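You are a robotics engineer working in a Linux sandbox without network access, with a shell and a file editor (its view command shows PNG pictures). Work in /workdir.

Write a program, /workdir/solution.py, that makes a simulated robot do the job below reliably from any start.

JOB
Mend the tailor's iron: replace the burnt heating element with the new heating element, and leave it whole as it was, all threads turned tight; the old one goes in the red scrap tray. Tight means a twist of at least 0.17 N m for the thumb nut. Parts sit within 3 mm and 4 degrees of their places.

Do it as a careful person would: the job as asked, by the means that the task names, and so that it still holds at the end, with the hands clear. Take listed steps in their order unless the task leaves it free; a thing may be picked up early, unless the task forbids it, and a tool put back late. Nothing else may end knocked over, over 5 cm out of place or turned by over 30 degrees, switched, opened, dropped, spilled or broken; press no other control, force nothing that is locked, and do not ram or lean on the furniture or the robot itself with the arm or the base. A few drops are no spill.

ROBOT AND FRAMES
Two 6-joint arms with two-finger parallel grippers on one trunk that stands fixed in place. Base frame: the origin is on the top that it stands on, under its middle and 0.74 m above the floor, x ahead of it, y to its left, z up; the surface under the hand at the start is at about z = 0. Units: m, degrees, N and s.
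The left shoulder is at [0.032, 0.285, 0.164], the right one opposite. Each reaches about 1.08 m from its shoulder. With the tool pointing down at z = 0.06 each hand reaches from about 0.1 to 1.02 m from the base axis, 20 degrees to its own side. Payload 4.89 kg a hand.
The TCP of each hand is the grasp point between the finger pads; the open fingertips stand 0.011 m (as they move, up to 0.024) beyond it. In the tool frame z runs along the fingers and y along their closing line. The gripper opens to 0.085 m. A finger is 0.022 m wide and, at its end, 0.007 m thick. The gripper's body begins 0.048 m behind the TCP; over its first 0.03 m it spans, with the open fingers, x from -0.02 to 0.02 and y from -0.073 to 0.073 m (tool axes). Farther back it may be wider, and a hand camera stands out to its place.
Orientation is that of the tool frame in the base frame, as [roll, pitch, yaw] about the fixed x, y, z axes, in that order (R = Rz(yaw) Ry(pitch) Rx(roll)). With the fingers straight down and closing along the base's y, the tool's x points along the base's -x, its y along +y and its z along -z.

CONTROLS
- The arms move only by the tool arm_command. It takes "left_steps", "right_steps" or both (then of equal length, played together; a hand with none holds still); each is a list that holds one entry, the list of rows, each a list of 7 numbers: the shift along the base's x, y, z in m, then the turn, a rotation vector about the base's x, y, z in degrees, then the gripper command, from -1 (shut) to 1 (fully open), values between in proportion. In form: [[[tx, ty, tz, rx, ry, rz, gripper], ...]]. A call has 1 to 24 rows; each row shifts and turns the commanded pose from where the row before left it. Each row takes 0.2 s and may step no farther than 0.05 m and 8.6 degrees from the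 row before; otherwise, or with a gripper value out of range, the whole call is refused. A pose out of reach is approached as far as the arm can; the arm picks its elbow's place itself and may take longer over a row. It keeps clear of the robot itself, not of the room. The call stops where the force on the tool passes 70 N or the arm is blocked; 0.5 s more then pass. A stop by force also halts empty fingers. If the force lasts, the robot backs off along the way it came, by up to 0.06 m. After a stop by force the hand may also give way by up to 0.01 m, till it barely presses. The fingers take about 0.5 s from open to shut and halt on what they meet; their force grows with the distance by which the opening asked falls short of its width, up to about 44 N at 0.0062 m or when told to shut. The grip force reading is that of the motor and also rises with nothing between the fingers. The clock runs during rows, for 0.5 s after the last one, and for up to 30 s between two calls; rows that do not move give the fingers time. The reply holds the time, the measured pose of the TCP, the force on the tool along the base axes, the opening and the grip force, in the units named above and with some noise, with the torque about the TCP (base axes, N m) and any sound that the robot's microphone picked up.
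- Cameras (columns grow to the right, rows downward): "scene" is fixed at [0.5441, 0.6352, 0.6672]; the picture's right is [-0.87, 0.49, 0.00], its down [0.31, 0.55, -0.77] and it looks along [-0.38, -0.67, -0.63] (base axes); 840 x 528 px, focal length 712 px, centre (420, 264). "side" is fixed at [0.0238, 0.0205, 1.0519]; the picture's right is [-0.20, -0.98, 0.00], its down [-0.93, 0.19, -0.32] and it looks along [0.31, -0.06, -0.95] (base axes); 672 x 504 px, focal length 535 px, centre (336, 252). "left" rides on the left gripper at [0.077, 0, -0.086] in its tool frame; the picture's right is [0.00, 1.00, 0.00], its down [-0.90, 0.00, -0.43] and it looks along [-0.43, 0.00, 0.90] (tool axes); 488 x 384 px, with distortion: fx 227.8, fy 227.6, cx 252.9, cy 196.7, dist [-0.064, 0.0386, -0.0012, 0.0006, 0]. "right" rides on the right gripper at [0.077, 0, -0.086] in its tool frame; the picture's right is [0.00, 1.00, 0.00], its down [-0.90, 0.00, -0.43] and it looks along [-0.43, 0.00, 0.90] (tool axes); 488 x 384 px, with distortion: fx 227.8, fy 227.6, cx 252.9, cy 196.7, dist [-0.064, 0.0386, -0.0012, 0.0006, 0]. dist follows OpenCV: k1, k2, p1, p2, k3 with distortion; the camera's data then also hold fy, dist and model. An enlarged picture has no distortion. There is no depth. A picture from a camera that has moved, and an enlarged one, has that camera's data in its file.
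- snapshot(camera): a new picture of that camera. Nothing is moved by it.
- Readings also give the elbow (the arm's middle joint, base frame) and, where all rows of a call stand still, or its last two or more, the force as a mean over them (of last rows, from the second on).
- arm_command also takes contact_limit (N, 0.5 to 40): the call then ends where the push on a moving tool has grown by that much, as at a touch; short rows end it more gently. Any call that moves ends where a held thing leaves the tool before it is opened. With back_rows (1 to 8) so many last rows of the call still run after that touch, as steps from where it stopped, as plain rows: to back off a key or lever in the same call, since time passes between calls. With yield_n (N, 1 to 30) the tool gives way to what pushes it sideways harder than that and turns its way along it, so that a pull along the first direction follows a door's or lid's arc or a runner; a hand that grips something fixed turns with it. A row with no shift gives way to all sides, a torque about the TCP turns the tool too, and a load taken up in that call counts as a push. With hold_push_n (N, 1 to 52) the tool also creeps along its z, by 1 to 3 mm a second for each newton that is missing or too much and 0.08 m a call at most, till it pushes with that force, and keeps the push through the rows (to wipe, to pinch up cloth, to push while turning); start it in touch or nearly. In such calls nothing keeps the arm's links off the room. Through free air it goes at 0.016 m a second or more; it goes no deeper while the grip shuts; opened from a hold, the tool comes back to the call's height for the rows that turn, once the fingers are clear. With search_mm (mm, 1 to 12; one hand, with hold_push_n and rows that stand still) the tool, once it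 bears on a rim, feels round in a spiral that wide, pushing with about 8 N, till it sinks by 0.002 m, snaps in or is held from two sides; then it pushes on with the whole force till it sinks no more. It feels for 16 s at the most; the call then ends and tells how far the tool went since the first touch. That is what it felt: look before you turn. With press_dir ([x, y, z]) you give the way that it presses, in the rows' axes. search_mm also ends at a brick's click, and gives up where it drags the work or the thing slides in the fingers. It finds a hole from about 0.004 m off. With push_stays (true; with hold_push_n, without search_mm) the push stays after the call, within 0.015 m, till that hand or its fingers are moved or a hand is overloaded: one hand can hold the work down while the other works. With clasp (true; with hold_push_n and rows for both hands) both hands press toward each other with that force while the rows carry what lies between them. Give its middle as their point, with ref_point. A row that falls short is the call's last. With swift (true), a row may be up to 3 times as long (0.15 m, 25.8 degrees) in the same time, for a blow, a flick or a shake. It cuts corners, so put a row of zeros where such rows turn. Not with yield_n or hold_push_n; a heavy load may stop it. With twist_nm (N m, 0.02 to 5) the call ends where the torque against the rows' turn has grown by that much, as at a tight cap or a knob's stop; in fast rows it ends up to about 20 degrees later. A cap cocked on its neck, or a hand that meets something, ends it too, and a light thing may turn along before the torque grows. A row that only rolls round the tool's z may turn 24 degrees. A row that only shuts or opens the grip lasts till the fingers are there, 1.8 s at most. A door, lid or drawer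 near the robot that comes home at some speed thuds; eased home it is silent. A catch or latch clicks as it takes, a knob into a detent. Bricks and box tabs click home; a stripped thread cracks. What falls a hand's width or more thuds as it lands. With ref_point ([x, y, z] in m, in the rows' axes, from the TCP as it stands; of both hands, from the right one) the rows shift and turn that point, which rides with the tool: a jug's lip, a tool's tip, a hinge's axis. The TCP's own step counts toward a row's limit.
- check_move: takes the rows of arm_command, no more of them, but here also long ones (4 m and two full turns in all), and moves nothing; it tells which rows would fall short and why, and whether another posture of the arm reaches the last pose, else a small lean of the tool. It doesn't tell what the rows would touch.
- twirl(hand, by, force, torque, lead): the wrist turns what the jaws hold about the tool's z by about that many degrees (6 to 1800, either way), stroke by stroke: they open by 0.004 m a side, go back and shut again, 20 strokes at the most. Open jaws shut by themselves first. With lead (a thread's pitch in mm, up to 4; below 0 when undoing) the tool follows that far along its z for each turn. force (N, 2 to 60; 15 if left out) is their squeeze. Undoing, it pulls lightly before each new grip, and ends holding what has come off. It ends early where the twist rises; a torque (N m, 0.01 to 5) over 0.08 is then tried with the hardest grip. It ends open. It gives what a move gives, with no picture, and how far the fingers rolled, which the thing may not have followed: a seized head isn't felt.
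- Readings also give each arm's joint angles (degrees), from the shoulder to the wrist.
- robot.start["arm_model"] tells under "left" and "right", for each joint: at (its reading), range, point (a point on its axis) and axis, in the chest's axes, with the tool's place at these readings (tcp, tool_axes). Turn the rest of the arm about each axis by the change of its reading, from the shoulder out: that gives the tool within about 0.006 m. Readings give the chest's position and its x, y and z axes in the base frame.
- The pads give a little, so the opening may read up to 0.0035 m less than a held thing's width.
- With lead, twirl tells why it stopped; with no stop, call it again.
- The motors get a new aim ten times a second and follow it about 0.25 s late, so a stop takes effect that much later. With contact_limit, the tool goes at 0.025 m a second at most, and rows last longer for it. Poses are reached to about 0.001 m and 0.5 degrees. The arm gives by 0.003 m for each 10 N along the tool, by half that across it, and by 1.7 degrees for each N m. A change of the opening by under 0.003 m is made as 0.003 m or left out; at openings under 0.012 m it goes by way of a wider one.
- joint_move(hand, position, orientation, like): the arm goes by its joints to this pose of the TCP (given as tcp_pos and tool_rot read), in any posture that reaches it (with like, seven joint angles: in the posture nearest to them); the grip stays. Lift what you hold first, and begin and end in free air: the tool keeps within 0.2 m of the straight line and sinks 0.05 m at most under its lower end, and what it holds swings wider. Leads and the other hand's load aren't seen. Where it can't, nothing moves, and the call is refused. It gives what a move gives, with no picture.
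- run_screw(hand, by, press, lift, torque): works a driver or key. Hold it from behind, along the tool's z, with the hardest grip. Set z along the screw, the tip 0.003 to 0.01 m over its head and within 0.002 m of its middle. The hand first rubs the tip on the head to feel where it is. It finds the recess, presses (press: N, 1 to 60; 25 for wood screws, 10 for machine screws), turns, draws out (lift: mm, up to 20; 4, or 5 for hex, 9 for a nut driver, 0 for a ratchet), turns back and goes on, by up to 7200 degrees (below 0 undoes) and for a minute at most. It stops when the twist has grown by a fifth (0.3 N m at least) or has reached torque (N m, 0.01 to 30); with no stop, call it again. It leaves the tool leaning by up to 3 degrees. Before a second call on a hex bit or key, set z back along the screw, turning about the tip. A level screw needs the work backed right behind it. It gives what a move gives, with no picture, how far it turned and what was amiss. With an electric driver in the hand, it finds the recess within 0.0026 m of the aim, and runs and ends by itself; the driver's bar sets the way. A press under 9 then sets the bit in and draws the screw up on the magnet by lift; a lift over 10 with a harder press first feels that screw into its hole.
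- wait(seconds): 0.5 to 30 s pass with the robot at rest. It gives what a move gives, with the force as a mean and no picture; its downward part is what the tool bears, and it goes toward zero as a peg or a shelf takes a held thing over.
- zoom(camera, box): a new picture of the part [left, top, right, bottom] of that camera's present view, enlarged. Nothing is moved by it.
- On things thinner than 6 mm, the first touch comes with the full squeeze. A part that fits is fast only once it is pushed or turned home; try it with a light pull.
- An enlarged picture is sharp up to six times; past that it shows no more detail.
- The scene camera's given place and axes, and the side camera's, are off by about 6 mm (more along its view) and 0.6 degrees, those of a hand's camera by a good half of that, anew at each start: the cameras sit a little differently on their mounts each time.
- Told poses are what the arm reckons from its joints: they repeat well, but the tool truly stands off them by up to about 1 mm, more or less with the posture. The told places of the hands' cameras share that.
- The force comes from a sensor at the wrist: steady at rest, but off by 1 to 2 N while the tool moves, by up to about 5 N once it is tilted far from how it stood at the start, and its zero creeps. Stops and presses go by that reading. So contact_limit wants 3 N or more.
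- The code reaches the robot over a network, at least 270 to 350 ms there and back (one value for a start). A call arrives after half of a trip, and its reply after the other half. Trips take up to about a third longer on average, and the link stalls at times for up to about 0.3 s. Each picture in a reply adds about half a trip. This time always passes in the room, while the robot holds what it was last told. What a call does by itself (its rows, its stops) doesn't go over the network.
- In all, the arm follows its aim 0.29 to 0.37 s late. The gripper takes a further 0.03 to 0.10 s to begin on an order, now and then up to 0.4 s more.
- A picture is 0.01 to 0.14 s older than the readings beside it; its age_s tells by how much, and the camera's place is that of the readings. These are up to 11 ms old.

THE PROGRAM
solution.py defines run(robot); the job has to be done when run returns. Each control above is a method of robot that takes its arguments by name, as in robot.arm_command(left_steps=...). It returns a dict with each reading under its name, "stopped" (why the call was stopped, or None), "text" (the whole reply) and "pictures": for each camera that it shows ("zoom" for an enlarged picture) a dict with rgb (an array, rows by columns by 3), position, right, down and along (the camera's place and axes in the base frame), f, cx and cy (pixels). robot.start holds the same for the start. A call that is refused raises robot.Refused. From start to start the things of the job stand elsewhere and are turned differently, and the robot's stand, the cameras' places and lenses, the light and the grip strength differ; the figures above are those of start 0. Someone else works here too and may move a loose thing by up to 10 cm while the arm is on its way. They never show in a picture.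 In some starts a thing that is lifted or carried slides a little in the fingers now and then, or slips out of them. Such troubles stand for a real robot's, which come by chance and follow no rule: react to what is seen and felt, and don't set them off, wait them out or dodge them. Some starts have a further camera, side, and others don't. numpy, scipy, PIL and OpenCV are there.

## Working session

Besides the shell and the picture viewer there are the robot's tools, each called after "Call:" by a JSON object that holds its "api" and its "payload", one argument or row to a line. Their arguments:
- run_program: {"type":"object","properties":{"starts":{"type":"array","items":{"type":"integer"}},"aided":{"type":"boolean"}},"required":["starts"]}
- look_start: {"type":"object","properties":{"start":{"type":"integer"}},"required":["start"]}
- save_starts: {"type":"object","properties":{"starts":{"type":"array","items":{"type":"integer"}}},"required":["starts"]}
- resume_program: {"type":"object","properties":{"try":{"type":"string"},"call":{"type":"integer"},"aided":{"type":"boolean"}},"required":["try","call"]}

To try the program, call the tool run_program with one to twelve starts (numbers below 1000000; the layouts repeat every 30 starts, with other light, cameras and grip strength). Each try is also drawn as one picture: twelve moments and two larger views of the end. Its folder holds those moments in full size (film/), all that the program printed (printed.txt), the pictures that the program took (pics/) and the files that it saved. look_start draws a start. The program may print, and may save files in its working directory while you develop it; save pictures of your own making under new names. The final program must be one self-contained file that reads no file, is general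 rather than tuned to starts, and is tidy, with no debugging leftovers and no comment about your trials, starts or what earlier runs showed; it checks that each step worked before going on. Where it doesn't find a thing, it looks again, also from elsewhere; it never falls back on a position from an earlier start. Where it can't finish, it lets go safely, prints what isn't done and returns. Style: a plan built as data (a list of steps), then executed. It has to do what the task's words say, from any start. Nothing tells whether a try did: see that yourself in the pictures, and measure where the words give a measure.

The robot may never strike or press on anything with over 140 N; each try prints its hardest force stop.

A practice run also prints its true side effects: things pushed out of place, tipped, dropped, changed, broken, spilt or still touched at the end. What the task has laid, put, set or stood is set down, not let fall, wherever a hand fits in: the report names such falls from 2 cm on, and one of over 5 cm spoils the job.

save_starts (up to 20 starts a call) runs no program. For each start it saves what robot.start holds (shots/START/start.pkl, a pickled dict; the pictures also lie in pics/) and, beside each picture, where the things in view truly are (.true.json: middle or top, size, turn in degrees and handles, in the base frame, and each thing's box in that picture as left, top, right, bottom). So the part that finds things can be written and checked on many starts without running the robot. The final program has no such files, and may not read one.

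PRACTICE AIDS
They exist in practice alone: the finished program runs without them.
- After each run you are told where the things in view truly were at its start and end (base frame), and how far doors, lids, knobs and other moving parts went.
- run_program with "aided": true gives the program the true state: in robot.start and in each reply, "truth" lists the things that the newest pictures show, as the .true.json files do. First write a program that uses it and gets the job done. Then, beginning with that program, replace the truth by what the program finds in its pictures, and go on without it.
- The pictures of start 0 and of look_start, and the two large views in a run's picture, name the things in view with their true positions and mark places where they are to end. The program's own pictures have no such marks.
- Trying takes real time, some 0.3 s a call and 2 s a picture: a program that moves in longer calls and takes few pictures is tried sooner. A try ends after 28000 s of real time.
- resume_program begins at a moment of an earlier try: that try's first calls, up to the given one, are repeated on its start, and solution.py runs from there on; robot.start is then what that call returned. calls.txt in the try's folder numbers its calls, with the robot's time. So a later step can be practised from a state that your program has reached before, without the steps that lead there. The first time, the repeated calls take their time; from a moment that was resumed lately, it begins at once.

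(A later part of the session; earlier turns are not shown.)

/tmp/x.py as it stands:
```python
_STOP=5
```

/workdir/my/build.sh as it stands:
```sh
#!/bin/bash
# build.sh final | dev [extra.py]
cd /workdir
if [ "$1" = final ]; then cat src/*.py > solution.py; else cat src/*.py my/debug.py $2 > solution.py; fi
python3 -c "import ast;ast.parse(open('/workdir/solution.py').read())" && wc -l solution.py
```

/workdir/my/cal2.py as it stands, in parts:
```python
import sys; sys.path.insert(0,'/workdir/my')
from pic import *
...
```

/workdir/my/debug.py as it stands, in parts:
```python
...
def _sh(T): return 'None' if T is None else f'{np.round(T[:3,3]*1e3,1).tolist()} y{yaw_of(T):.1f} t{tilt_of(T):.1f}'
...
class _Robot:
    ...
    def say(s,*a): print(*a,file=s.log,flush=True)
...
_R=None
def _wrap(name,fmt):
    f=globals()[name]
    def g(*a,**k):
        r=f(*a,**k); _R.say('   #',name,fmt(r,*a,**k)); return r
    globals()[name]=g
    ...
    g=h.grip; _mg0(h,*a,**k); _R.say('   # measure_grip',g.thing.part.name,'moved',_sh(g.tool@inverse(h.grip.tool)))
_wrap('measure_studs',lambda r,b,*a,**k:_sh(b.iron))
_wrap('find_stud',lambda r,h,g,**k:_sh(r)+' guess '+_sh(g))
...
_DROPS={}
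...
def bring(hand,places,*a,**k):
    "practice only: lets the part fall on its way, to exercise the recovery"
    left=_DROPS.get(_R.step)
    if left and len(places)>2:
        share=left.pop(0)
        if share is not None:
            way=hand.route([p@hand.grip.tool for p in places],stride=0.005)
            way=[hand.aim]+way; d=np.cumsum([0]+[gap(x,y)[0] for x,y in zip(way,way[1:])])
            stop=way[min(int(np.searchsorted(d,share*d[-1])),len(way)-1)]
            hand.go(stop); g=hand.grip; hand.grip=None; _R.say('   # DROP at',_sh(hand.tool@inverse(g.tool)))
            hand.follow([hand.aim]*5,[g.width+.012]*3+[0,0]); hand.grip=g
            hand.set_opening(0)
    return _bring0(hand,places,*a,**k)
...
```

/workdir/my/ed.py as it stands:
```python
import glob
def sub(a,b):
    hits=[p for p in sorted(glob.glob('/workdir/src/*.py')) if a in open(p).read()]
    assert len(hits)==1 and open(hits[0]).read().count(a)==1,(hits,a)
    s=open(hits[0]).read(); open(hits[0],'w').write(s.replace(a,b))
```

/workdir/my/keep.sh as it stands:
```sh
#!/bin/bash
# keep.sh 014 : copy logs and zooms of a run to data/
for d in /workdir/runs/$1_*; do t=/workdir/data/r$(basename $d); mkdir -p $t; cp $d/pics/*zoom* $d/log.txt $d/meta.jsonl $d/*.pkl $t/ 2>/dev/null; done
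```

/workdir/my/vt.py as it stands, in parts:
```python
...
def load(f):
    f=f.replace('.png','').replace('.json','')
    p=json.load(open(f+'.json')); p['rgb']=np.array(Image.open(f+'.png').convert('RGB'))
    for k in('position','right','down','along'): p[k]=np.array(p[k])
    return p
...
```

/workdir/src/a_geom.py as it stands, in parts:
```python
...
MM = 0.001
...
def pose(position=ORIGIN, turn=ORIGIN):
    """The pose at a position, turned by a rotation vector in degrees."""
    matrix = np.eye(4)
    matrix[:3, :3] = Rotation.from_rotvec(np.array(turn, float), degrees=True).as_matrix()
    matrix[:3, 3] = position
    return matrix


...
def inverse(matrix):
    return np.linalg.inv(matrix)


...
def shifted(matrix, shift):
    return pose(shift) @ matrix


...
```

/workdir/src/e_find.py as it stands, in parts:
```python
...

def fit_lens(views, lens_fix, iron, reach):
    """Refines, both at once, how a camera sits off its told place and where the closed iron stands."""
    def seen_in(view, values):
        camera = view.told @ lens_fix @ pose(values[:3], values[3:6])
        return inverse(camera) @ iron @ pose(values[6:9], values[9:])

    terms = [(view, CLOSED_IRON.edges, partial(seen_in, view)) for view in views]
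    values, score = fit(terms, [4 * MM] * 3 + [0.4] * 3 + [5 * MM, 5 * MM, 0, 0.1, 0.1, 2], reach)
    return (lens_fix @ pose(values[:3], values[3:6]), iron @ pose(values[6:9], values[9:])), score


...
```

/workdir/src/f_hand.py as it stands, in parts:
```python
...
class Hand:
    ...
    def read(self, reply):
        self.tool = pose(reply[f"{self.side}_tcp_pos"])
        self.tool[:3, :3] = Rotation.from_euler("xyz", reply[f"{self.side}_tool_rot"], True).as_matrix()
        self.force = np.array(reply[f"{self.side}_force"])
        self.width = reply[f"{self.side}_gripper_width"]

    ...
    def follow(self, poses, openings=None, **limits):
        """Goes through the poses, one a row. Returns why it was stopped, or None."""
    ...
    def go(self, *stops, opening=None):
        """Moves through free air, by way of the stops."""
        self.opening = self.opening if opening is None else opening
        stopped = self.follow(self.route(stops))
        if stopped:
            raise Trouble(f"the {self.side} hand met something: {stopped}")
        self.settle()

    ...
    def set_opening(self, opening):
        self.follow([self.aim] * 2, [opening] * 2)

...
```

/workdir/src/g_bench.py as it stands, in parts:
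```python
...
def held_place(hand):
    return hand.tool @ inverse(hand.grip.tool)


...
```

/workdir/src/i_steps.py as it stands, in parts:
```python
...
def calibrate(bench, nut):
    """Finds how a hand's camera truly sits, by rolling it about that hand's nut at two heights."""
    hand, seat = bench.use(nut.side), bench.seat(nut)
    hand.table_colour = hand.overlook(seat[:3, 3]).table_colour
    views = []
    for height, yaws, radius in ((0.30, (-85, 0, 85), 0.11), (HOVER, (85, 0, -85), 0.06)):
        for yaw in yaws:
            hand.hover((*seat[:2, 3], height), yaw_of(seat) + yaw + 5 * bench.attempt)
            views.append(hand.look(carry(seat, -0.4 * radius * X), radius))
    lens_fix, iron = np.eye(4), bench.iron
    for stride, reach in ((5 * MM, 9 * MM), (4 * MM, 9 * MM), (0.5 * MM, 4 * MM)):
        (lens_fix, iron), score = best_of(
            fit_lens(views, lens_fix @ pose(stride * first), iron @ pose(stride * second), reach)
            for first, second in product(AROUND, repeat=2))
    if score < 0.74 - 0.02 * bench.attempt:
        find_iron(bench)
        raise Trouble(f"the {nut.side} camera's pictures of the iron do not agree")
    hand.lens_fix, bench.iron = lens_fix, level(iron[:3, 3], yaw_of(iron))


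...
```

```bash
cd /workdir; python3 - <<'E'
import sys; sys.path.insert(0,'/workdir/my')
from ed import sub
sub('''    for stride, reach in ((5 * MM, 9 * MM), (4 * MM, 9 * MM), (0.5 * MM, 4 * MM)):
        (lens_fix, iron), score = best_of(
            fit_lens(views, lens_fix @ pose(stride * first), iron @ pose(stride * second), reach)
''','''    for stride in (5 * MM, 4 * MM):
        (lens_fix, iron), score = best_of(
            fit_lens(views, lens_fix @ pose(stride * first), iron @ pose(stride * second))
''')
sub("def fit_lens(views, lens_fix, iron, reach):","def fit_lens(views, lens_fix, iron):")
sub("[5 * MM, 5 * MM, 0, 0.1, 0.1, 2], reach)","[5 * MM, 5 * MM, 0, 0.1, 0.1, 2], 9 * MM)")
s=open('my/debug.py').read()
s=s.replace('''    left=_DROPS.get(_R.step)
    if left and len(places)>2:
        share=left.pop(0)
        if share is not None:''','''    left=_DROPS.get(_R.step)
    if left and left[0]=='lift' and len(places)==1 and places[0][2,3]>held_place(hand)[2,3]+.02:
        left.pop(0); stop=shifted(hand.aim,min(.045,places[0][2,3]-held_place(hand)[2,3])*Z); hand.go(stop); g=hand.grip; hand.grip=None; _R.say('   # DROP at',_sh(hand.tool@inverse(g.tool)))
        hand.follow([hand.aim]*5,[g.width+.012]*3+[0,0]); hand.grip=g
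        hand.set_opening(0)
    if left and left[0]!='lift' and len(places)>2:
        share=left.pop(0)
        if share is not None:''')
s=s.replace("_wrap('measure_studs'","""_bo0=best_of
def best_of(f):
    r=_bo0(f)
    if isinstance(r[0],tuple): _R.say('   # lens score',round(r[1],2))
    return r
_wrap('measure_studs'""")
open('my/debug.py','w').write(s)
E
cat > my/x_drops.py <<'E'
def _SETUP(robot):
    key=tuple(np.round(robot.start['left_tcp_pos'],2)[:2])
    name=min(_SCEN,key=lambda k:np.hypot(k[0]-key[0],k[1]-key[1]))
    _DROPS.update(_SCEN[name]); print('drops',_DROPS)
_MAXCALLS=1200
_MAXTROUBLE=9
E
python3 - <<'E'
import pickle
sc={27:{6:[0.0],12:['lift']},17:{7:[0.4],10:[0.7]},5:{8:[0.35],13:['lift']},29:{9:[0.5],12:[0.8]},14:{11:[0.7],13:[0.7]},20:{6:[0.5],9:['lift'],10:['lift']}}
out={}
for s,d in sc.items():
    st=pickle.load(open(f'/workdir/shots/{s}/start.pkl','rb')); out[tuple(st['left_tcp_pos'][:2])]=d
print(out)
open('/tmp/x.py','w').write(open('/workdir/my/x_drops.py').read()+f'_SCEN={out!r}\n')
E
my/build.sh dev /tmp/x.py
```

```text
{(0.4525, 0.1432): {6: [0.0], 12: ['lift']}, (0.5223, 0.2049): {7: [0.4], 10: [0.7]}, (0.6322, 0.3529): {8: [0.35], 13: ['lift']}, (0.4681, 0.0786): {9: [0.5], 12: [0.8]}, (0.5271, 0.192): {11: [0.7], 13: [0.7]}, (0.4821, 0.2872): {6: [0.5], 9: ['lift'], 10: ['lift']}}
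1643 solution.py
```

Call:
{"api": "run_program", "payload": {
  "starts": [27,17,5,29,14,20],
  "aided": true
}}

```text
start 27: the program ran to its end; ended at 1734 s after 529 calls; force stops 0; side effects: none; picture: runs/031_start27/film.png
truly, at the start (base frame, m): new heating element middle [0.391, -0.31, 0.026], turned 78.0 degrees; iron hood middle [0.29, -0.026, 0.076], turned -90.0 degrees; thumb nut middle [0.29, 0.076, 0.071], turned -90.0 degrees; thumb nut middle [0.29, -0.112, 0.071], turned -90.0 degrees; red scrap tray inside top [0.355, 0.245, 0.004], turned -90.0 degrees; leaflet middle [0.596, -0.133, 0.133], turned -85.0 degrees; scrap tray middle [0.355, 0.245, 0.014], turned -90.0 degrees; iron soleplate middle [0.29, -0.035, 0.043], turned -90.0 degrees; element rest middle [0.33, -0.29, 0.007], turned -90.0 degrees
truly, at the end (base frame, m): new heating element middle [0.29, -0.033, 0.038], turned -90.0 degrees; iron hood middle [0.289, -0.026, 0.076], turned -90.0 degrees; thumb nut middle [0.289, 0.075, 0.071], turned -40.0 degrees; thumb nut middle [0.29, -0.113, 0.071], turned -129.0 degrees; burnt heating element middle [0.355, 0.245, 0.016], turned 179.0 degrees; red scrap tray inside top [0.355, 0.245, 0.004], turned -90.0 degrees; valve weight middle [0.345, 0.57, 0.027], turned -90.0 degrees; element rest middle [0.33, -0.29, 0.007], turned -90.0 degrees; handwheel middle [0.265, 0.57, 0.022], turned -90.0 degrees
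drops {6: [0.0], 12: ['lift']}
[104] take off the heel nut: the part is no longer between the fingers
[344] screw on the heel nut: the part is no longer between the fingers
The iron is mended.
calls 529 time 1734.2 MB 200

start 17: the program ran to its end; ended at 3148 s after 1015 calls; force stops 0; side effects: none; picture: runs/031_start17/film.png
truly, at the start (base frame, m): new heating element middle [0.362, -0.333, 0.022], turned -119.0 degrees; iron hood middle [0.29, 0.024, 0.076], turned -90.0 degrees; thumb nut middle [0.29, 0.126, 0.071], turned -90.0 degrees; thumb nut middle [0.29, -0.062, 0.071], turned -90.0 degrees; red scrap tray inside top [0.355, 0.295, 0.004], turned -90.0 degrees; leaflet middle [0.613, -0.018, 0.133], turned -89.0 degrees; element rest middle [0.33, -0.24, 0.007], turned -90.0 degrees; iron soleplate middle [0.29, 0.015, 0.043], turned -90.0 degrees; scrap tray middle [0.355, 0.295, 0.014], turned -90.0 degrees
truly, at the end (base frame, m): new heating element middle [0.289, 0.016, 0.038], turned -91.0 degrees; iron hood middle [0.289, 0.023, 0.076], turned -91.0 degrees; thumb nut middle [0.291, 0.125, 0.071], turned -170.0 degrees; thumb nut middle [0.288, -0.063, 0.071], turned -124.0 degrees; burnt heating element middle [0.356, 0.296, 0.016], turned 180.0 degrees; red scrap tray inside top [0.355, 0.295, 0.004], turned -90.0 degrees; scrap tray middle [0.355, 0.295, 0.014], turned -90.0 degrees; valve weight middle [0.345, 0.62, 0.027], turned -90.0 degrees
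drops {7: [0.4], 10: [0.7]}
[177] take off the tip nut: the part is no longer between the fingers
[395] put in the new element: the part is no longer between the fingers
[460] screw on the heel nut: the fingers did not shut on the thumb nut
[592] screw on the tip nut: the left hand fell short of its place
[822] screw on the tip nut: the thumb nut jammed before it was down
[917] screw on the tip nut: the thumb nut jammed before it was down
The iron is mended.
calls 1015 time 3148.2 MB 203

start 5: the program ran to its end; ended at 1662 s after 505 calls; force stops 0; side effects: none; picture: runs/031_start5/film.png
truly, at the start (base frame, m): new heating element middle [0.307, -0.269, 0.026], turned 44.0 degrees; iron hood middle [0.24, 0.024, 0.076], turned -90.0 degrees; thumb nut middle [0.24, 0.126, 0.071], turned -90.0 degrees; thumb nut middle [0.24, -0.062, 0.071], turned -90.0 degrees; red scrap tray inside top [0.305, 0.295, 0.004], turned -90.0 degrees; leaflet middle [0.548, -0.114, 0.133], turned -88.0 degrees; element rest middle [0.28, -0.24, 0.007], turned -90.0 degrees
truly, at the end (base frame, m): new heating element middle [0.239, 0.017, 0.038], turned -90.0 degrees; iron hood middle [0.239, 0.024, 0.076], turned -90.0 degrees; thumb nut middle [0.24, 0.125, 0.071], turned -136.0 degrees; thumb nut middle [0.238, -0.063, 0.071], turned -69.0 degrees; burnt heating element middle [0.304, 0.302, 0.016], turned 178.0 degrees; red scrap tray inside top [0.303, 0.301, 0.004], turned -92.0 degrees; scrap tray middle [0.303, 0.301, 0.014], turned -92.0 degrees
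drops {8: [0.35], 13: ['lift']}
[199] take off the hood: the part is no longer between the fingers
[405] screw on the tip nut: the part is no longer between the fingers
The iron is mended.
calls 505 time 1661.8 MB 205

start 29: the program ran to its end; ended at 2045 s after 624 calls; force stops 0; side effects: none; picture: runs/031_start29/film.png
truly, at the start (base frame, m): new heating element middle [0.281, -0.316, 0.026], turned -167.0 degrees; iron hood middle [0.29, -0.076, 0.076], turned -90.0 degrees; thumb nut middle [0.29, 0.026, 0.071], turned -90.0 degrees; thumb nut middle [0.29, -0.162, 0.071], turned -90.0 degrees; red scrap tray inside top [0.355, 0.195, 0.004], turned -90.0 degrees; leaflet middle [0.58, -0.232, 0.133], turned -85.0 degrees; element rest middle [0.33, -0.34, 0.007], turned -90.0 degrees; scrap tray middle [0.355, 0.195, 0.014], turned -90.0 degrees; iron soleplate middle [0.29, -0.085, 0.043], turned -90.0 degrees
truly, at the end (base frame, m): new heating element middle [0.29, -0.083, 0.038], turned -90.0 degrees; iron hood middle [0.289, -0.078, 0.076], turned -90.0 degrees; thumb nut middle [0.29, 0.025, 0.071], turned 122.0 degrees; thumb nut middle [0.289, -0.163, 0.071], turned -125.0 degrees; burnt heating element middle [0.354, 0.194, 0.016], turned -180.0 degrees; red scrap tray inside top [0.355, 0.195, 0.004], turned -90.0 degrees; valve weight middle [0.345, 0.52, 0.027], turned -90.0 degrees; leaflet middle [0.58, -0.232, 0.133], turned -85.0 degrees; element rest middle [0.329, -0.34, 0.007], turned -90.0 degrees; handwheel middle [0.265, 0.52, 0.022], turned -90.0 degrees; safety valve middle [0.345, 0.59, 0.031], turned -90.0 degrees; fittings board middle [0.305, 0.555, 0.009], turned -90.0 degrees
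drops {9: [0.5], 12: [0.8]}
[226] put the burnt element in the tray: the part is no longer between the fingers
[272] put in the new element: the part is no longer between the fingers
[336] screw on the heel nut: the part is no longer between the fingers
[359] screw on the heel nut: the part is no longer between the fingers
[382] screw on the heel nut: the thumb nut met something on its way
The iron is mended.
calls 624 time 2044.6 MB 205

start 14: the program ran to its end; ended at 1683 s after 522 calls; force stops 0; side effects: none; picture: runs/031_start14/film.png
truly, at the start (base frame, m): new heating element middle [0.262, -0.304, 0.026], turned -26.0 degrees; iron hood middle [0.29, -0.026, 0.076], turned -90.0 degrees; thumb nut middle [0.29, 0.076, 0.071], turned -90.0 degrees; thumb nut middle [0.29, -0.112, 0.071], turned -90.0 degrees; red scrap tray inside top [0.355, 0.245, 0.004], turned -90.0 degrees; leaflet middle [0.543, -0.131, 0.133], turned -81.0 degrees; scrap tray middle [0.355, 0.245, 0.014], turned -90.0 degrees; element rest middle [0.33, -0.29, 0.007], turned -90.0 degrees; iron soleplate middle [0.29, -0.035, 0.043], turned -90.0 degrees
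truly, at the end (base frame, m): new heating element middle [0.29, -0.031, 0.038], turned -90.0 degrees; iron hood middle [0.29, -0.024, 0.076], turned -90.0 degrees; thumb nut middle [0.29, 0.077, 0.071], turned -158.0 degrees; thumb nut middle [0.289, -0.111, 0.071], turned -81.0 degrees; burnt heating element middle [0.356, 0.244, 0.016], turned 180.0 degrees; red scrap tray inside top [0.355, 0.245, 0.004], turned -90.0 degrees; valve weight middle [0.345, 0.57, 0.027], turned -90.0 degrees; element rest middle [0.33, -0.29, 0.007], turned -90.0 degrees; handwheel middle [0.265, 0.57, 0.022], turned -90.0 degrees
drops {11: [0.7], 13: [0.7]}
[281] put on the hood: the part is no longer between the fingers
[406] screw on the tip nut: the part is no longer between the fingers
The iron is mended.
calls 522 time 1682.7 MB 199

start 20: the program ran to its end; ended at 1890 s after 590 calls; force stops 0; side effects: none; picture: runs/031_start20/film.png
truly, at the start (base frame, m): new heating element middle [0.294, -0.355, 0.02], turned -52.0 degrees; iron hood middle [0.24, 0.024, 0.076], turned -90.0 degrees; thumb nut middle [0.24, 0.126, 0.071], turned -90.0 degrees; thumb nut middle [0.24, -0.062, 0.071], turned -90.0 degrees; red scrap tray inside top [0.305, 0.295, 0.004], turned -90.0 degrees; leaflet middle [0.531, -0.091, 0.133], turned -90.0 degrees; scrap tray middle [0.305, 0.295, 0.014], turned -90.0 degrees; element rest middle [0.28, -0.24, 0.007], turned -90.0 degrees
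truly, at the end (base frame, m): new heating element middle [0.239, 0.017, 0.038], turned -90.0 degrees; iron hood middle [0.239, 0.024, 0.076], turned -91.0 degrees; thumb nut middle [0.24, 0.125, 0.071], turned 141.0 degrees; thumb nut middle [0.238, -0.063, 0.071], turned -159.0 degrees; burnt heating element middle [0.306, 0.297, 0.016], turned -180.0 degrees; red scrap tray inside top [0.305, 0.295, 0.004], turned -90.0 degrees; scrap tray middle [0.305, 0.295, 0.014], turned -90.0 degrees
drops {6: [0.5], 9: ['lift'], 10: ['lift']}
[103] take off the heel nut: the part is no longer between the fingers
[304] put the burnt element in the tray: the part is no longer between the fingers
[352] put in the new element: the part is no longer between the fingers
The iron is mended.
calls 590 time 1890.2 MB 206
```

```bash
cd /workdir; my/keep.sh 031
```

```text
(no output)
```

```bash
cd /workdir; ls data/r031_start17 | wc -l; grep -nE "=====|!!!|DROP|identify|take_loose|find_stud|lens score|# fix" data/r031_start17/log.txt | cut -c1-190
```

```text
308
1:===== 0 make room to look call 0 attempt 0
4:===== 1 find the iron call 2 attempt 0
10:===== 2 calibrate the right camera call 5 attempt 0
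26:   # lens score 0.83
27:   # lens score 0.83
28:   # fix [-2.92 -2.16 -3.71] [0.25 0.25 0.05] [289.4, 32.7, 26.0] y-89.8 t0.0
29:===== 3 calibrate the left camera call 20 attempt 0
46:   # lens score 0.85
47:   # lens score 0.85
48:   # fix [ 2.47 -2.84 -2.75] [0.4  0.01 0.13] [289.6, 32.2, 26.0] y-89.9 t0.0
49:===== 4 find the scrap tray call 36 attempt 0
54:===== 5 choose places for the parts call 39 attempt 0
55:===== 6 take off the heel nut call 39 attempt 0
62:   # identify_nut mid[289.4, 126.1, 70.9] t0 b0
132:   # identify_nut mid[288.4, 191.8, 9.0] t0 b0
133:===== 7 take off the tip nut call 112 attempt 0
140:   # identify_nut mid[289.7, -60.9, 70.1] t0 b0
199:   # DROP at [313.4, -77.1, 96.2] y-45.1 t0.1
202:!!!!! the part is no longer between the fingers
205:===== 7 take off the tip nut call 179 attempt 1
242:   # identify_nut None
256:   # identify_nut mid[515.3, -290.0, 10.7] t90 b130
265:   # take_loose_nut left clearance 6.5 tool [509.2, -282.9, 30.6] y130.4 t155.0 goal mid[589.7, 412.8, 10.0] t5 b-90
283:   # identify_nut mid[590.4, 412.0, 8.8] t0 b0
351:   # take_loose_nut left clearance 6.7 tool [590.4, 412.0, 26.3] y-120.0 t180.0 goal mid[344.9, -99.7, 22.0] t0 b-150
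369:   # identify_nut mid[345.0, -98.5, 20.8] t0 b0
370:===== 8 take off the hood call 322 attempt 0
407:===== 9 put the burnt element in the tray call 347 attempt 0
453:===== 10 put in the new element call 376 attempt 0
479:   # DROP at [311.3, -74.1, 87.6] y-118.2 t0.2
482:!!!!! the part is no longer between the fingers
485:===== 10 put in the new element call 397 attempt 1
520:===== 11 put on the hood call 419 attempt 0
571:===== 12 screw on the heel nut call 452 attempt 0
577:   # identify_nut mid[288.5, 192.0, 9.0] t0 b0
582:!!!!! the fingers did not shut on the thumb nut
585:===== 12 screw on the heel nut call 462 attempt 1
590:   # identify_nut None
603:   # identify_nut mid[343.0, 194.2, 8.5] t0 b0
609:   # take_loose_nut left clearance 5.5 tool [343.0, 194.2, 26.0] y60.0 t180.0 goal mid[289.3, 192.2, 10.0] t0 b90
621:   # identify_nut mid[288.5, 192.7, 9.4] t0 b0
633:   # find_stud [288.8, 127.0, 62.0] y90.3 t0.0 guess [288.4, 127.7, 62.0] y90.3 t0.0
644:   # identify_nut mid[288.9, 127.1, 76.7] t0 b0
705:   # identify_nut mid[288.8, 127.0, 70.9] t0 b0
706:===== 13 screw on the tip nut call 566 attempt 0
713:   # identify_nut None
727:   # identify_nut mid[400.9, -149.9, 8.5] t179 b108
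736:   # take_loose_nut left clearance 5.9 tool [391.6, -150.5, 28.5] y-176.5 t155.0 goal mid[589.7, 412.8, 10.0] t95 b-91
741:!!!!! the left hand fell short of its place
751:===== 13 screw on the tip nut call 601 attempt 1
759:   # identify_nut mid[345.6, -99.4, 20.9] t179 b-169
769:   # take_loose_nut left clearance 5.9 tool [345.0, -108.7, 40.9] y-93.8 t155.0 goal mid[589.7, 412.8, 10.0] t95 b-90
786:   # identify_nut mid[591.7, 413.7, 10.8] t89 b-90
792:   # take_loose_nut left clearance 10.5 tool [591.7, 404.4, 30.7] y-89.7 t155.0 goal mid[589.7, 412.8, 10.0] t4 b-90
805:   # identify_nut mid[589.9, 413.0, 9.1] t0 b0
874:   # take_loose_nut left clearance 7.1 tool [589.9, 413.0, 26.6] y0.0 t180.0 goal mid[344.9, -99.7, 22.0] t0 b0
893:   # identify_nut mid[343.1, -101.2, 20.9] t0 b0
905:   # find_stud [289.4, -60.6, 62.0] y-89.7 t0.0 guess [289.3, -60.4, 62.0] y-89.7 t0.0
915:   # identify_nut mid[289.1, -60.8, 76.8] t0 b0
952:   # identify_nut mid[288.7, -61.3, 74.4] t0 b0
992:   # identify_nut mid[344.2, -98.8, 21.3] t0 b0
993:!!!!! the thumb nut jammed before it was down
996:===== 13 screw on the tip nut call 824 attempt 2
1002:   # identify_nut mid[344.1, -98.8, 20.7] t0 b0
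1014:   # find_stud [287.9, -61.6, 62.0] y-89.7 t0.0 guess [289.3, -60.4, 62.0] y-89.7 t0.0
1024:   # identify_nut mid[287.6, -61.7, 77.1] t0 b0
1061:   # identify_nut mid[287.8, -62.3, 74.6] t0 b0
1100:   # identify_nut mid[344.2, -99.1, 21.3] t0 b0
1101:!!!!! the thumb nut jammed before it was down
1104:===== 13 screw on the tip nut call 919 attempt 3
1110:   # identify_nut mid[344.1, -99.1, 21.0] t0 b0
1122:   # find_stud [287.8, -62.1, 62.0] y-89.7 t0.0 guess [289.3, -60.4, 62.0] y-89.7 t0.0
1132:   # identify_nut mid[287.7, -62.2, 76.9] t0 b0
1199:   # identify_nut mid[287.7, -62.6, 70.7] t0 b0
1200:===== 14 see that the burnt element is still in the tray call 1005 attempt 0
1214:===== 15 take the hands clear call 1013 attempt 0
```

```bash
cd /workdir; L=data/r031_start17/log.txt; sed -n '571,590p;706,760p' $L | cut -c1-330
```

```text
===== 12 screw on the heel nut call 452 attempt 0
453 1332.7 l 22 d [-1.6, 157.8, -57.9] -70  -> [288.0, 192.6, 152.1] [179.7, -0.6, 20.0] F [-0.2, 0.9, 0.4] T [-0.13, -0.05, 0.02] w 0.0851 j6 -139.5  
454 zoom {'camera': 'left', 'box': [206, 131, 299, 204]} 
455 1338.5 l 21 d [0.2, -0.3, -0.0] 140  -> [287.9, 192.2, 152.0] [179.5, -0.5, 160.0] F [0.2, 0.4, 0.1] T [-0.06, 0.0, -0.01] w 0.0851 j6 0.8  
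456 zoom {'camera': 'left', 'box': [205, 132, 298, 205]} 
   # refine thumb nut mid[288.5, 192.0, 9.0] t0 b0 s0.74 guess mid[288.5, 192.8, 9.5] t0 b0
   # identify_nut mid[288.5, 192.0, 9.0] t0 b0
457 1345.2 l 12 d [0.3, 0.0, 0.0] -70  -> [288.2, 192.2, 152.0] [-179.9, -0.4, 90.2] F [0.3, 0.0, 0.7] T [0.01, 0.03, 0.0] w 0.0324 j6 -69.1  
458 1351.0 l 24 d [0.1, -0.1, -111.2] 0 {'contact_limit': 5} -> [288.2, 192.0, 41.0] [179.5, -0.1, 90.3] F [0.2, 0.1, -0.2] T [-0.01, 0.01, 0.0] w 0.0324 j6 -69.1  
459 1352.7 l 3 d [0.0, 0.0, -14.3] 0 {'contact_limit': 5} -> [287.8, 192.1, 26.9] [179.5, -0.1, 90.3] F [0.0, 0.8, 0.9] T [-0.12, -0.01, 0.01] w 0.0324 j6 -69.1  
460 1354.3 l 2 d [0.0, 0.0, 0.0] 0  -> [287.7, 192.1, 26.8] [179.5, -0.1, 90.3] F [-0.3, 1.1, 0.8] T [-0.15, -0.03, 0.0] w 0.0 j6 -69.1  
!!!!! the fingers did not shut on the thumb nut
461 1355.7 l 2 d [0.0, 0.0, 0.0] 0  -> [287.7, 192.1, 26.8] [179.5, -0.1, 90.3] F [-0.4, 0.7, 0.8] T [-0.11, -0.06, 0.0] w 0.0 j6 -69.1  
462 1358.1 l 7 d [0.0, 0.0, 193.5] 0  -> [287.7, 192.4, 219.4] [179.5, -0.1, 90.3] F [0.5, 0.3, -0.6] T [-0.03, 0.06, -0.02] w 0.0 j6 -69.1  
===== 12 screw on the heel nut call 462 attempt 1
463 1362.6 l 14 d [0.3, -0.2, -67.8] -70  -> [288.0, 192.7, 152.2] [-179.9, -0.2, 19.9] F [-0.5, 0.4, -0.1] T [-0.05, -0.08, 0.0] w 0.0851 j6 -139.7  
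464 zoom {'camera': 'left', 'box': [207, 130, 300, 203]} [nut [344, 194, 9] 48 0]
465 1368.4 l 21 d [0.2, -0.3, -0.1] 140  -> [288.1, 192.6, 151.5] [179.9, -0.2, 159.9] F [0.1, 0.5, 0.3] T [-0.07, 0.0, 0.0] w 0.0851 j6 0.4  
466 zoom {'camera': 'left', 'box': [205, 131, 299, 204]} 
   # identify_nut None
===== 13 screw on the tip nut call 566 attempt 0
567 1724.8 l 21 d [120.7, 293.0, 267.9] 21  -> [410.8, 419.9, 419.8] [179.9, 0.0, -179.9] F [0.3, 0.5, 0.3] T [-0.07, 0.03, -0.01] w 0.0851 j6 -22.4  
568 1730.1 r 21 d [-64.6, 321.8, -267.9] 58  -> [344.5, -98.5, 151.9] [179.9, -0.1, -122.2] F [0.1, -0.1, -0.7] T [0.0, 0.03, 0.0] w 0.0851 j6 -27.5  
569 zoom {'camera': 'right', 'box': [203, 132, 300, 209]} 
570 1735.8 r 21 d [0.2, 0.0, 0.0] 140  -> [344.5, -98.3, 151.4] [-179.9, -0.1, 18.0] F [0.5, 0.0, -0.4] T [-0.02, 0.08, -0.01] w 0.0851 j6 -167.7  
571 zoom {'camera': 'right', 'box': [204, 132, 302, 209]} 
   # refine thumb nut mid[323.4, -69.0, 17.9] t145 b-141 s0.32 guess mid[324.0, -68.6, 18.7] t146 b-145
   # identify_nut None
572 1744.5 r 24 d [7.4, -0.0, 218.2] -117  -> [351.9, -98.0, 369.9] [-179.9, -1.1, -99.4] F [0.2, 0.3, -0.8] T [-0.07, 0.02, -0.01] w 0.0851 j6 -50.3  
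573 1747.9 r 12 d [5.1, -0.0, 0.0] -81  -> [357.4, -98.1, 369.9] [-179.9, -1.2, -180.0] F [0.1, 0.0, -1.0] T [-0.02, 0.03, -0.02] w 0.0851 j6 29.1  
574 zoom {'camera': 'right', 'box': [0, 0, 488, 384]} 
575 zoom {'camera': 'right', 'box': [155, 52, 351, 207]} 
   # refine thumb nut mid[400.4, -149.5, 11.5] t180 b-138 s1.00 guess mid[400.1, -149.4, 12.6] t180 b-108
   # refine thumb nut mid[309.8, -92.5, 23.1] t89 b-32 s0.58 guess mid[307.8, -95.6, 23.3] t89 b-32
   # locate thumb nut 2 hits
576 1756.0 r 18 d [43.2, -51.1, -218.0] 62  -> [400.8, -149.5, 152.6] [179.8, -0.4, -117.9] F [0.4, 0.2, -0.4] T [-0.04, 0.04, -0.01] w 0.0851 j6 -41.5  
577 zoom {'camera': 'right', 'box': [202, 134, 302, 213]} 
578 1762.4 r 24 d [-0.1, 0.0, 0.0] -169  -> [400.8, -149.4, 152.1] [-179.9, -0.1, 73.7] F [0.0, 0.3, -0.5] T [-0.06, 0.01, -0.02] w 0.0851 j6 126.8  
579 1765.1 r 8 d [-0.0, 0.0, -0.2] -51  -> [401.1, -150.3, 151.9] [-179.8, -0.1, 24.9] F [0.2, 0.1, -0.2] T [-0.02, 0.03, -0.02] w 0.0851 j6 175.3  
580 zoom {'camera': 'right', 'box': [201, 134, 302, 213]} 
   # refine thumb nut mid[400.9, -149.9, 8.5] t179 b108 s0.91 guess mid[400.9, -149.9, 8.5] t179 b114
   # identify_nut mid[400.9, -149.9, 8.5] t179 b108
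581 1773.6 r 24 d [6.6, -193.0, 268.0] 112  -> [407.2, -344.4, 420.2] [-179.8, 0.1, 136.7] F [0.2, 0.5, -0.6] T [-0.12, 0.02, -0.02] w 0.0851 j6 33.6  
582 1776.0 r 7 d [2.7, -77.2, 0.0] 45  -> [409.5, -421.8, 420.7] [-180.0, 0.2, -178.5] F [0.8, 0.4, -0.7] T [-0.08, 0.12, -0.01] w 0.0851 j6 -24.4  
583 check_move every row is in reach
584 1783.7 l 24 d [-60.9, -573.0, -89.3] 3  -> [350.7, -152.6, 331.1] [180.0, 25.1, -176.5] F [0.8, 0.7, 2.6] T [-0.04, 0.25, -0.05] w 0.0324 j6 60.5  
585 1785.9 l 6 d [0.0, 0.0, -178.6] 0  -> [350.2, -152.6, 151.7] [180.0, 25.1, -176.4] F [-0.2, 0.4, 1.8] T [0.01, 0.06, -0.04] w 0.0324 j6 60.5  
586 1791.7 l 24 d [33.8, 1.9, -106.2] 0 {'contact_limit': 5} -> [384.5, -150.7, 45.4] [180.0, 25.0, -176.5] F [-0.7, 0.1, 1.9] T [0.04, 0.0, -0.01] w 0.0324 j6 57.4  
587 1793.6 l 4 d [8.0, 0.5, -17.3] 0 {'contact_limit': 5} -> [392.5, -150.3, 28.8] [180.0, 25.0, -176.5] F [-0.8, 0.9, 1.7] T [-0.07, -0.02, -0.06] w 0.0324 j6 56.8  
588 1795.2 l 2 d [0.0, 0.0, 0.0] 0  -> [392.4, -150.3, 28.9] [-180.0, 25.1, -176.5] F [-0.6, 0.8, 1.9] T [-0.04, 0.03, -0.05] w 0.0239 j6 56.8  
   # take_loose_nut left clearance 5.9 tool [391.6, -150.5, 28.5] y-176.5 t155.0 goal mid[589.7, 412.8, 10.0] t95 b-91
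589 1801.1 l 24 d [0.0, 0.0, 93.6] 0 {'contact_limit': 14} -> [392.1, -150.4, 122.2] [180.0, 25.0, -176.5] F [-0.5, 1.6, 0.8] T [-0.14, -0.02, -0.11] w 0.0239 j6 56.8  
590 1804.5 l 12 d [0.0, 0.0, 46.8] 0 {'contact_limit': 14} -> [392.2, -150.2, 169.0] [-180.0, 25.1, -176.4] F [0.0, 0.3, 0.9] T [0.02, 0.06, -0.05] w 0.0239 j6 56.8  
591 1821.6 l 24 d [-43.2, 356.5, -0.0] 0 {'contact_limit': 10} -> [348.4, 205.2, 168.5] [180.0, 25.0, -176.5] F [0.3, 0.4, 0.6] T [0.01, 0.05, -0.04] w 0.0239 j6 23.7  
592 1830.7 l 24 d [213.9, 215.1, 0.0] 0 {'contact_limit': 10} -> [347.7, 404.2, 168.5] [-180.0, 25.1, -176.5] F [0.5, 0.9, 0.9] T [-0.05, 0.1, -0.06] w 0.0239 j6 -32.9  ["left hand out of reach, approached as far as the arm can: row 12 (row 12: the arm would meet the robot's body; short by 0.014 m and 0.0 degrees)"]
!!!!! the left hand fell short of its place
593 1832.1 l 2 d [0.0, 0.0, 0.0] 0  -> [347.6, 404.2, 168.5] [180.0, 25.0, -176.5] F [0.3, 0.6, 1.2] T [-0.02, 0.1, -0.06] w 0.0239 j6 -32.9  
594 1834.1 l 5 d [0.0, 0.0, -17.6] 0 {'contact_limit': 14} -> [347.8, 404.4, 151.8] [180.0, 25.1, -176.5] F [-0.8, 0.8, 1.9] T [-0.04, 0.03, -0.05] w 0.0239 j6 -32.9  
595 1851.0 l 24 d [-9.3, -382.7, -0.3] 0 {'contact_limit': 10} -> [338.3, 21.6, 151.1] [180.0, 25.1, -176.5] F [0.0, 1.4, 1.1] T [-0.13, 0.07, -0.11] w 0.0239 j6 49.6  
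596 1857.3 l 9 d [-2.9, -121.7, 0.0] 0 {'contact_limit': 10} -> [335.8, -100.0, 151.2] [-180.0, 25.0, -176.5] F [0.2, 0.8, 1.6] T [-0.04, 0.12, -0.07] w 0.0239 j6 58.8  
597 1863.1 l 24 d [-0.1, -0.0, -94.4] 0 {'contact_limit': 4} -> [336.2, -100.2, 57.4] [-180.0, 25.0, -176.5] F [-0.2, 0.1, 1.1] T [0.05, 0.04, -0.02] w 0.0239 j6 58.8  
598 1865.0 l 5 d [-0.0, -0.0, -19.7] 0 {'contact_limit': 4} -> [336.9, -100.6, 50.0] [-180.0, 25.0, -176.5] F [2.4, -0.1, 1.2] T [0.0, 0.16, -0.1] w 0.0239 j6 58.7 row 5 (left): touch; cmd now lies on the row's line, as far along as the tool got 
599 1866.6 l 2 d [0.0, 0.0, 0.0] 0  -> [336.7, -100.4, 50.6] [179.8, 24.9, -176.7] F [0.3, 0.5, 3.7] T [0.03, 0.16, -0.04] w 0.0328 j6 58.6  
600 1868.5 l 4 d [0.0, 0.0, 100.0] 0  -> [336.5, -100.1, 149.9] [-180.0, 25.0, -176.6] F [0.0, -0.1, 0.3] T [0.08, 0.01, -0.02] w 0.0328 j6 58.6  
601 1870.1 l 3 d [0.0, 0.0, 70.1] 0  -> [336.3, -100.4, 220.6] [-180.0, 25.0, -176.6] F [0.1, 0.9, 1.2] T [-0.06, 0.07, -0.09] w 0.0328 j6 58.6  
===== 13 screw on the tip nut call 601 attempt 1
602 1875.9 l 24 d [69.8, 491.3, 199.8] -3  -> [406.0, 390.8, 419.7] [-179.8, 1.4, -179.5] F [0.0, 0.7, 0.1] T [-0.07, -0.03, -0.01] w 0.0851 j6 -17.9  
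603 1877.4 l 2 d [4.1, 28.9, 0.0] 0  -> [410.0, 420.2, 419.7] [-180.0, -0.2, 180.0] F [0.7, -0.5, 0.5] T [0.08, 0.09, -0.01] w 0.0851 j6 -22.5  
604 1882.6 r 21 d [-63.6, 320.6, -268.3] 57  -> [345.7, -101.8, 152.6] [179.9, 0.2, -121.3] F [-0.3, -0.2, -0.1] T [0.02, -0.06, -0.01] w 0.0851 j6 -29.0  
605 zoom {'camera': 'right', 'box': [198, 138, 307, 223]} 
606 1888.4 r 21 d [0.2, 0.6, -0.2] 140  -> [345.4, -101.7, 152.2] [-179.9, 0.3, 18.2] F [0.5, 0.1, 0.2] T [-0.03, 0.06, -0.02] w 0.0851 j6 -168.5  
607 zoom {'camera': 'right', 'box': [197, 135, 306, 221]} 
   # refine thumb nut mid[345.6, -99.4, 20.9] t179 b-169 s0.83 guess mid[345.6, -99.4, 20.9] t179 b-163
   # identify_nut mid[345.6, -99.4, 20.9] t179 b-169
608 1897.0 r 24 d [35.6, -177.3, 267.9] -110  -> [381.6, -278.8, 420.0] [-179.8, 0.0, -91.8] F [0.7, 0.2, -0.9] T [-0.06, 0.09, -0.01] w 0.0851 j6 -86.9  
```

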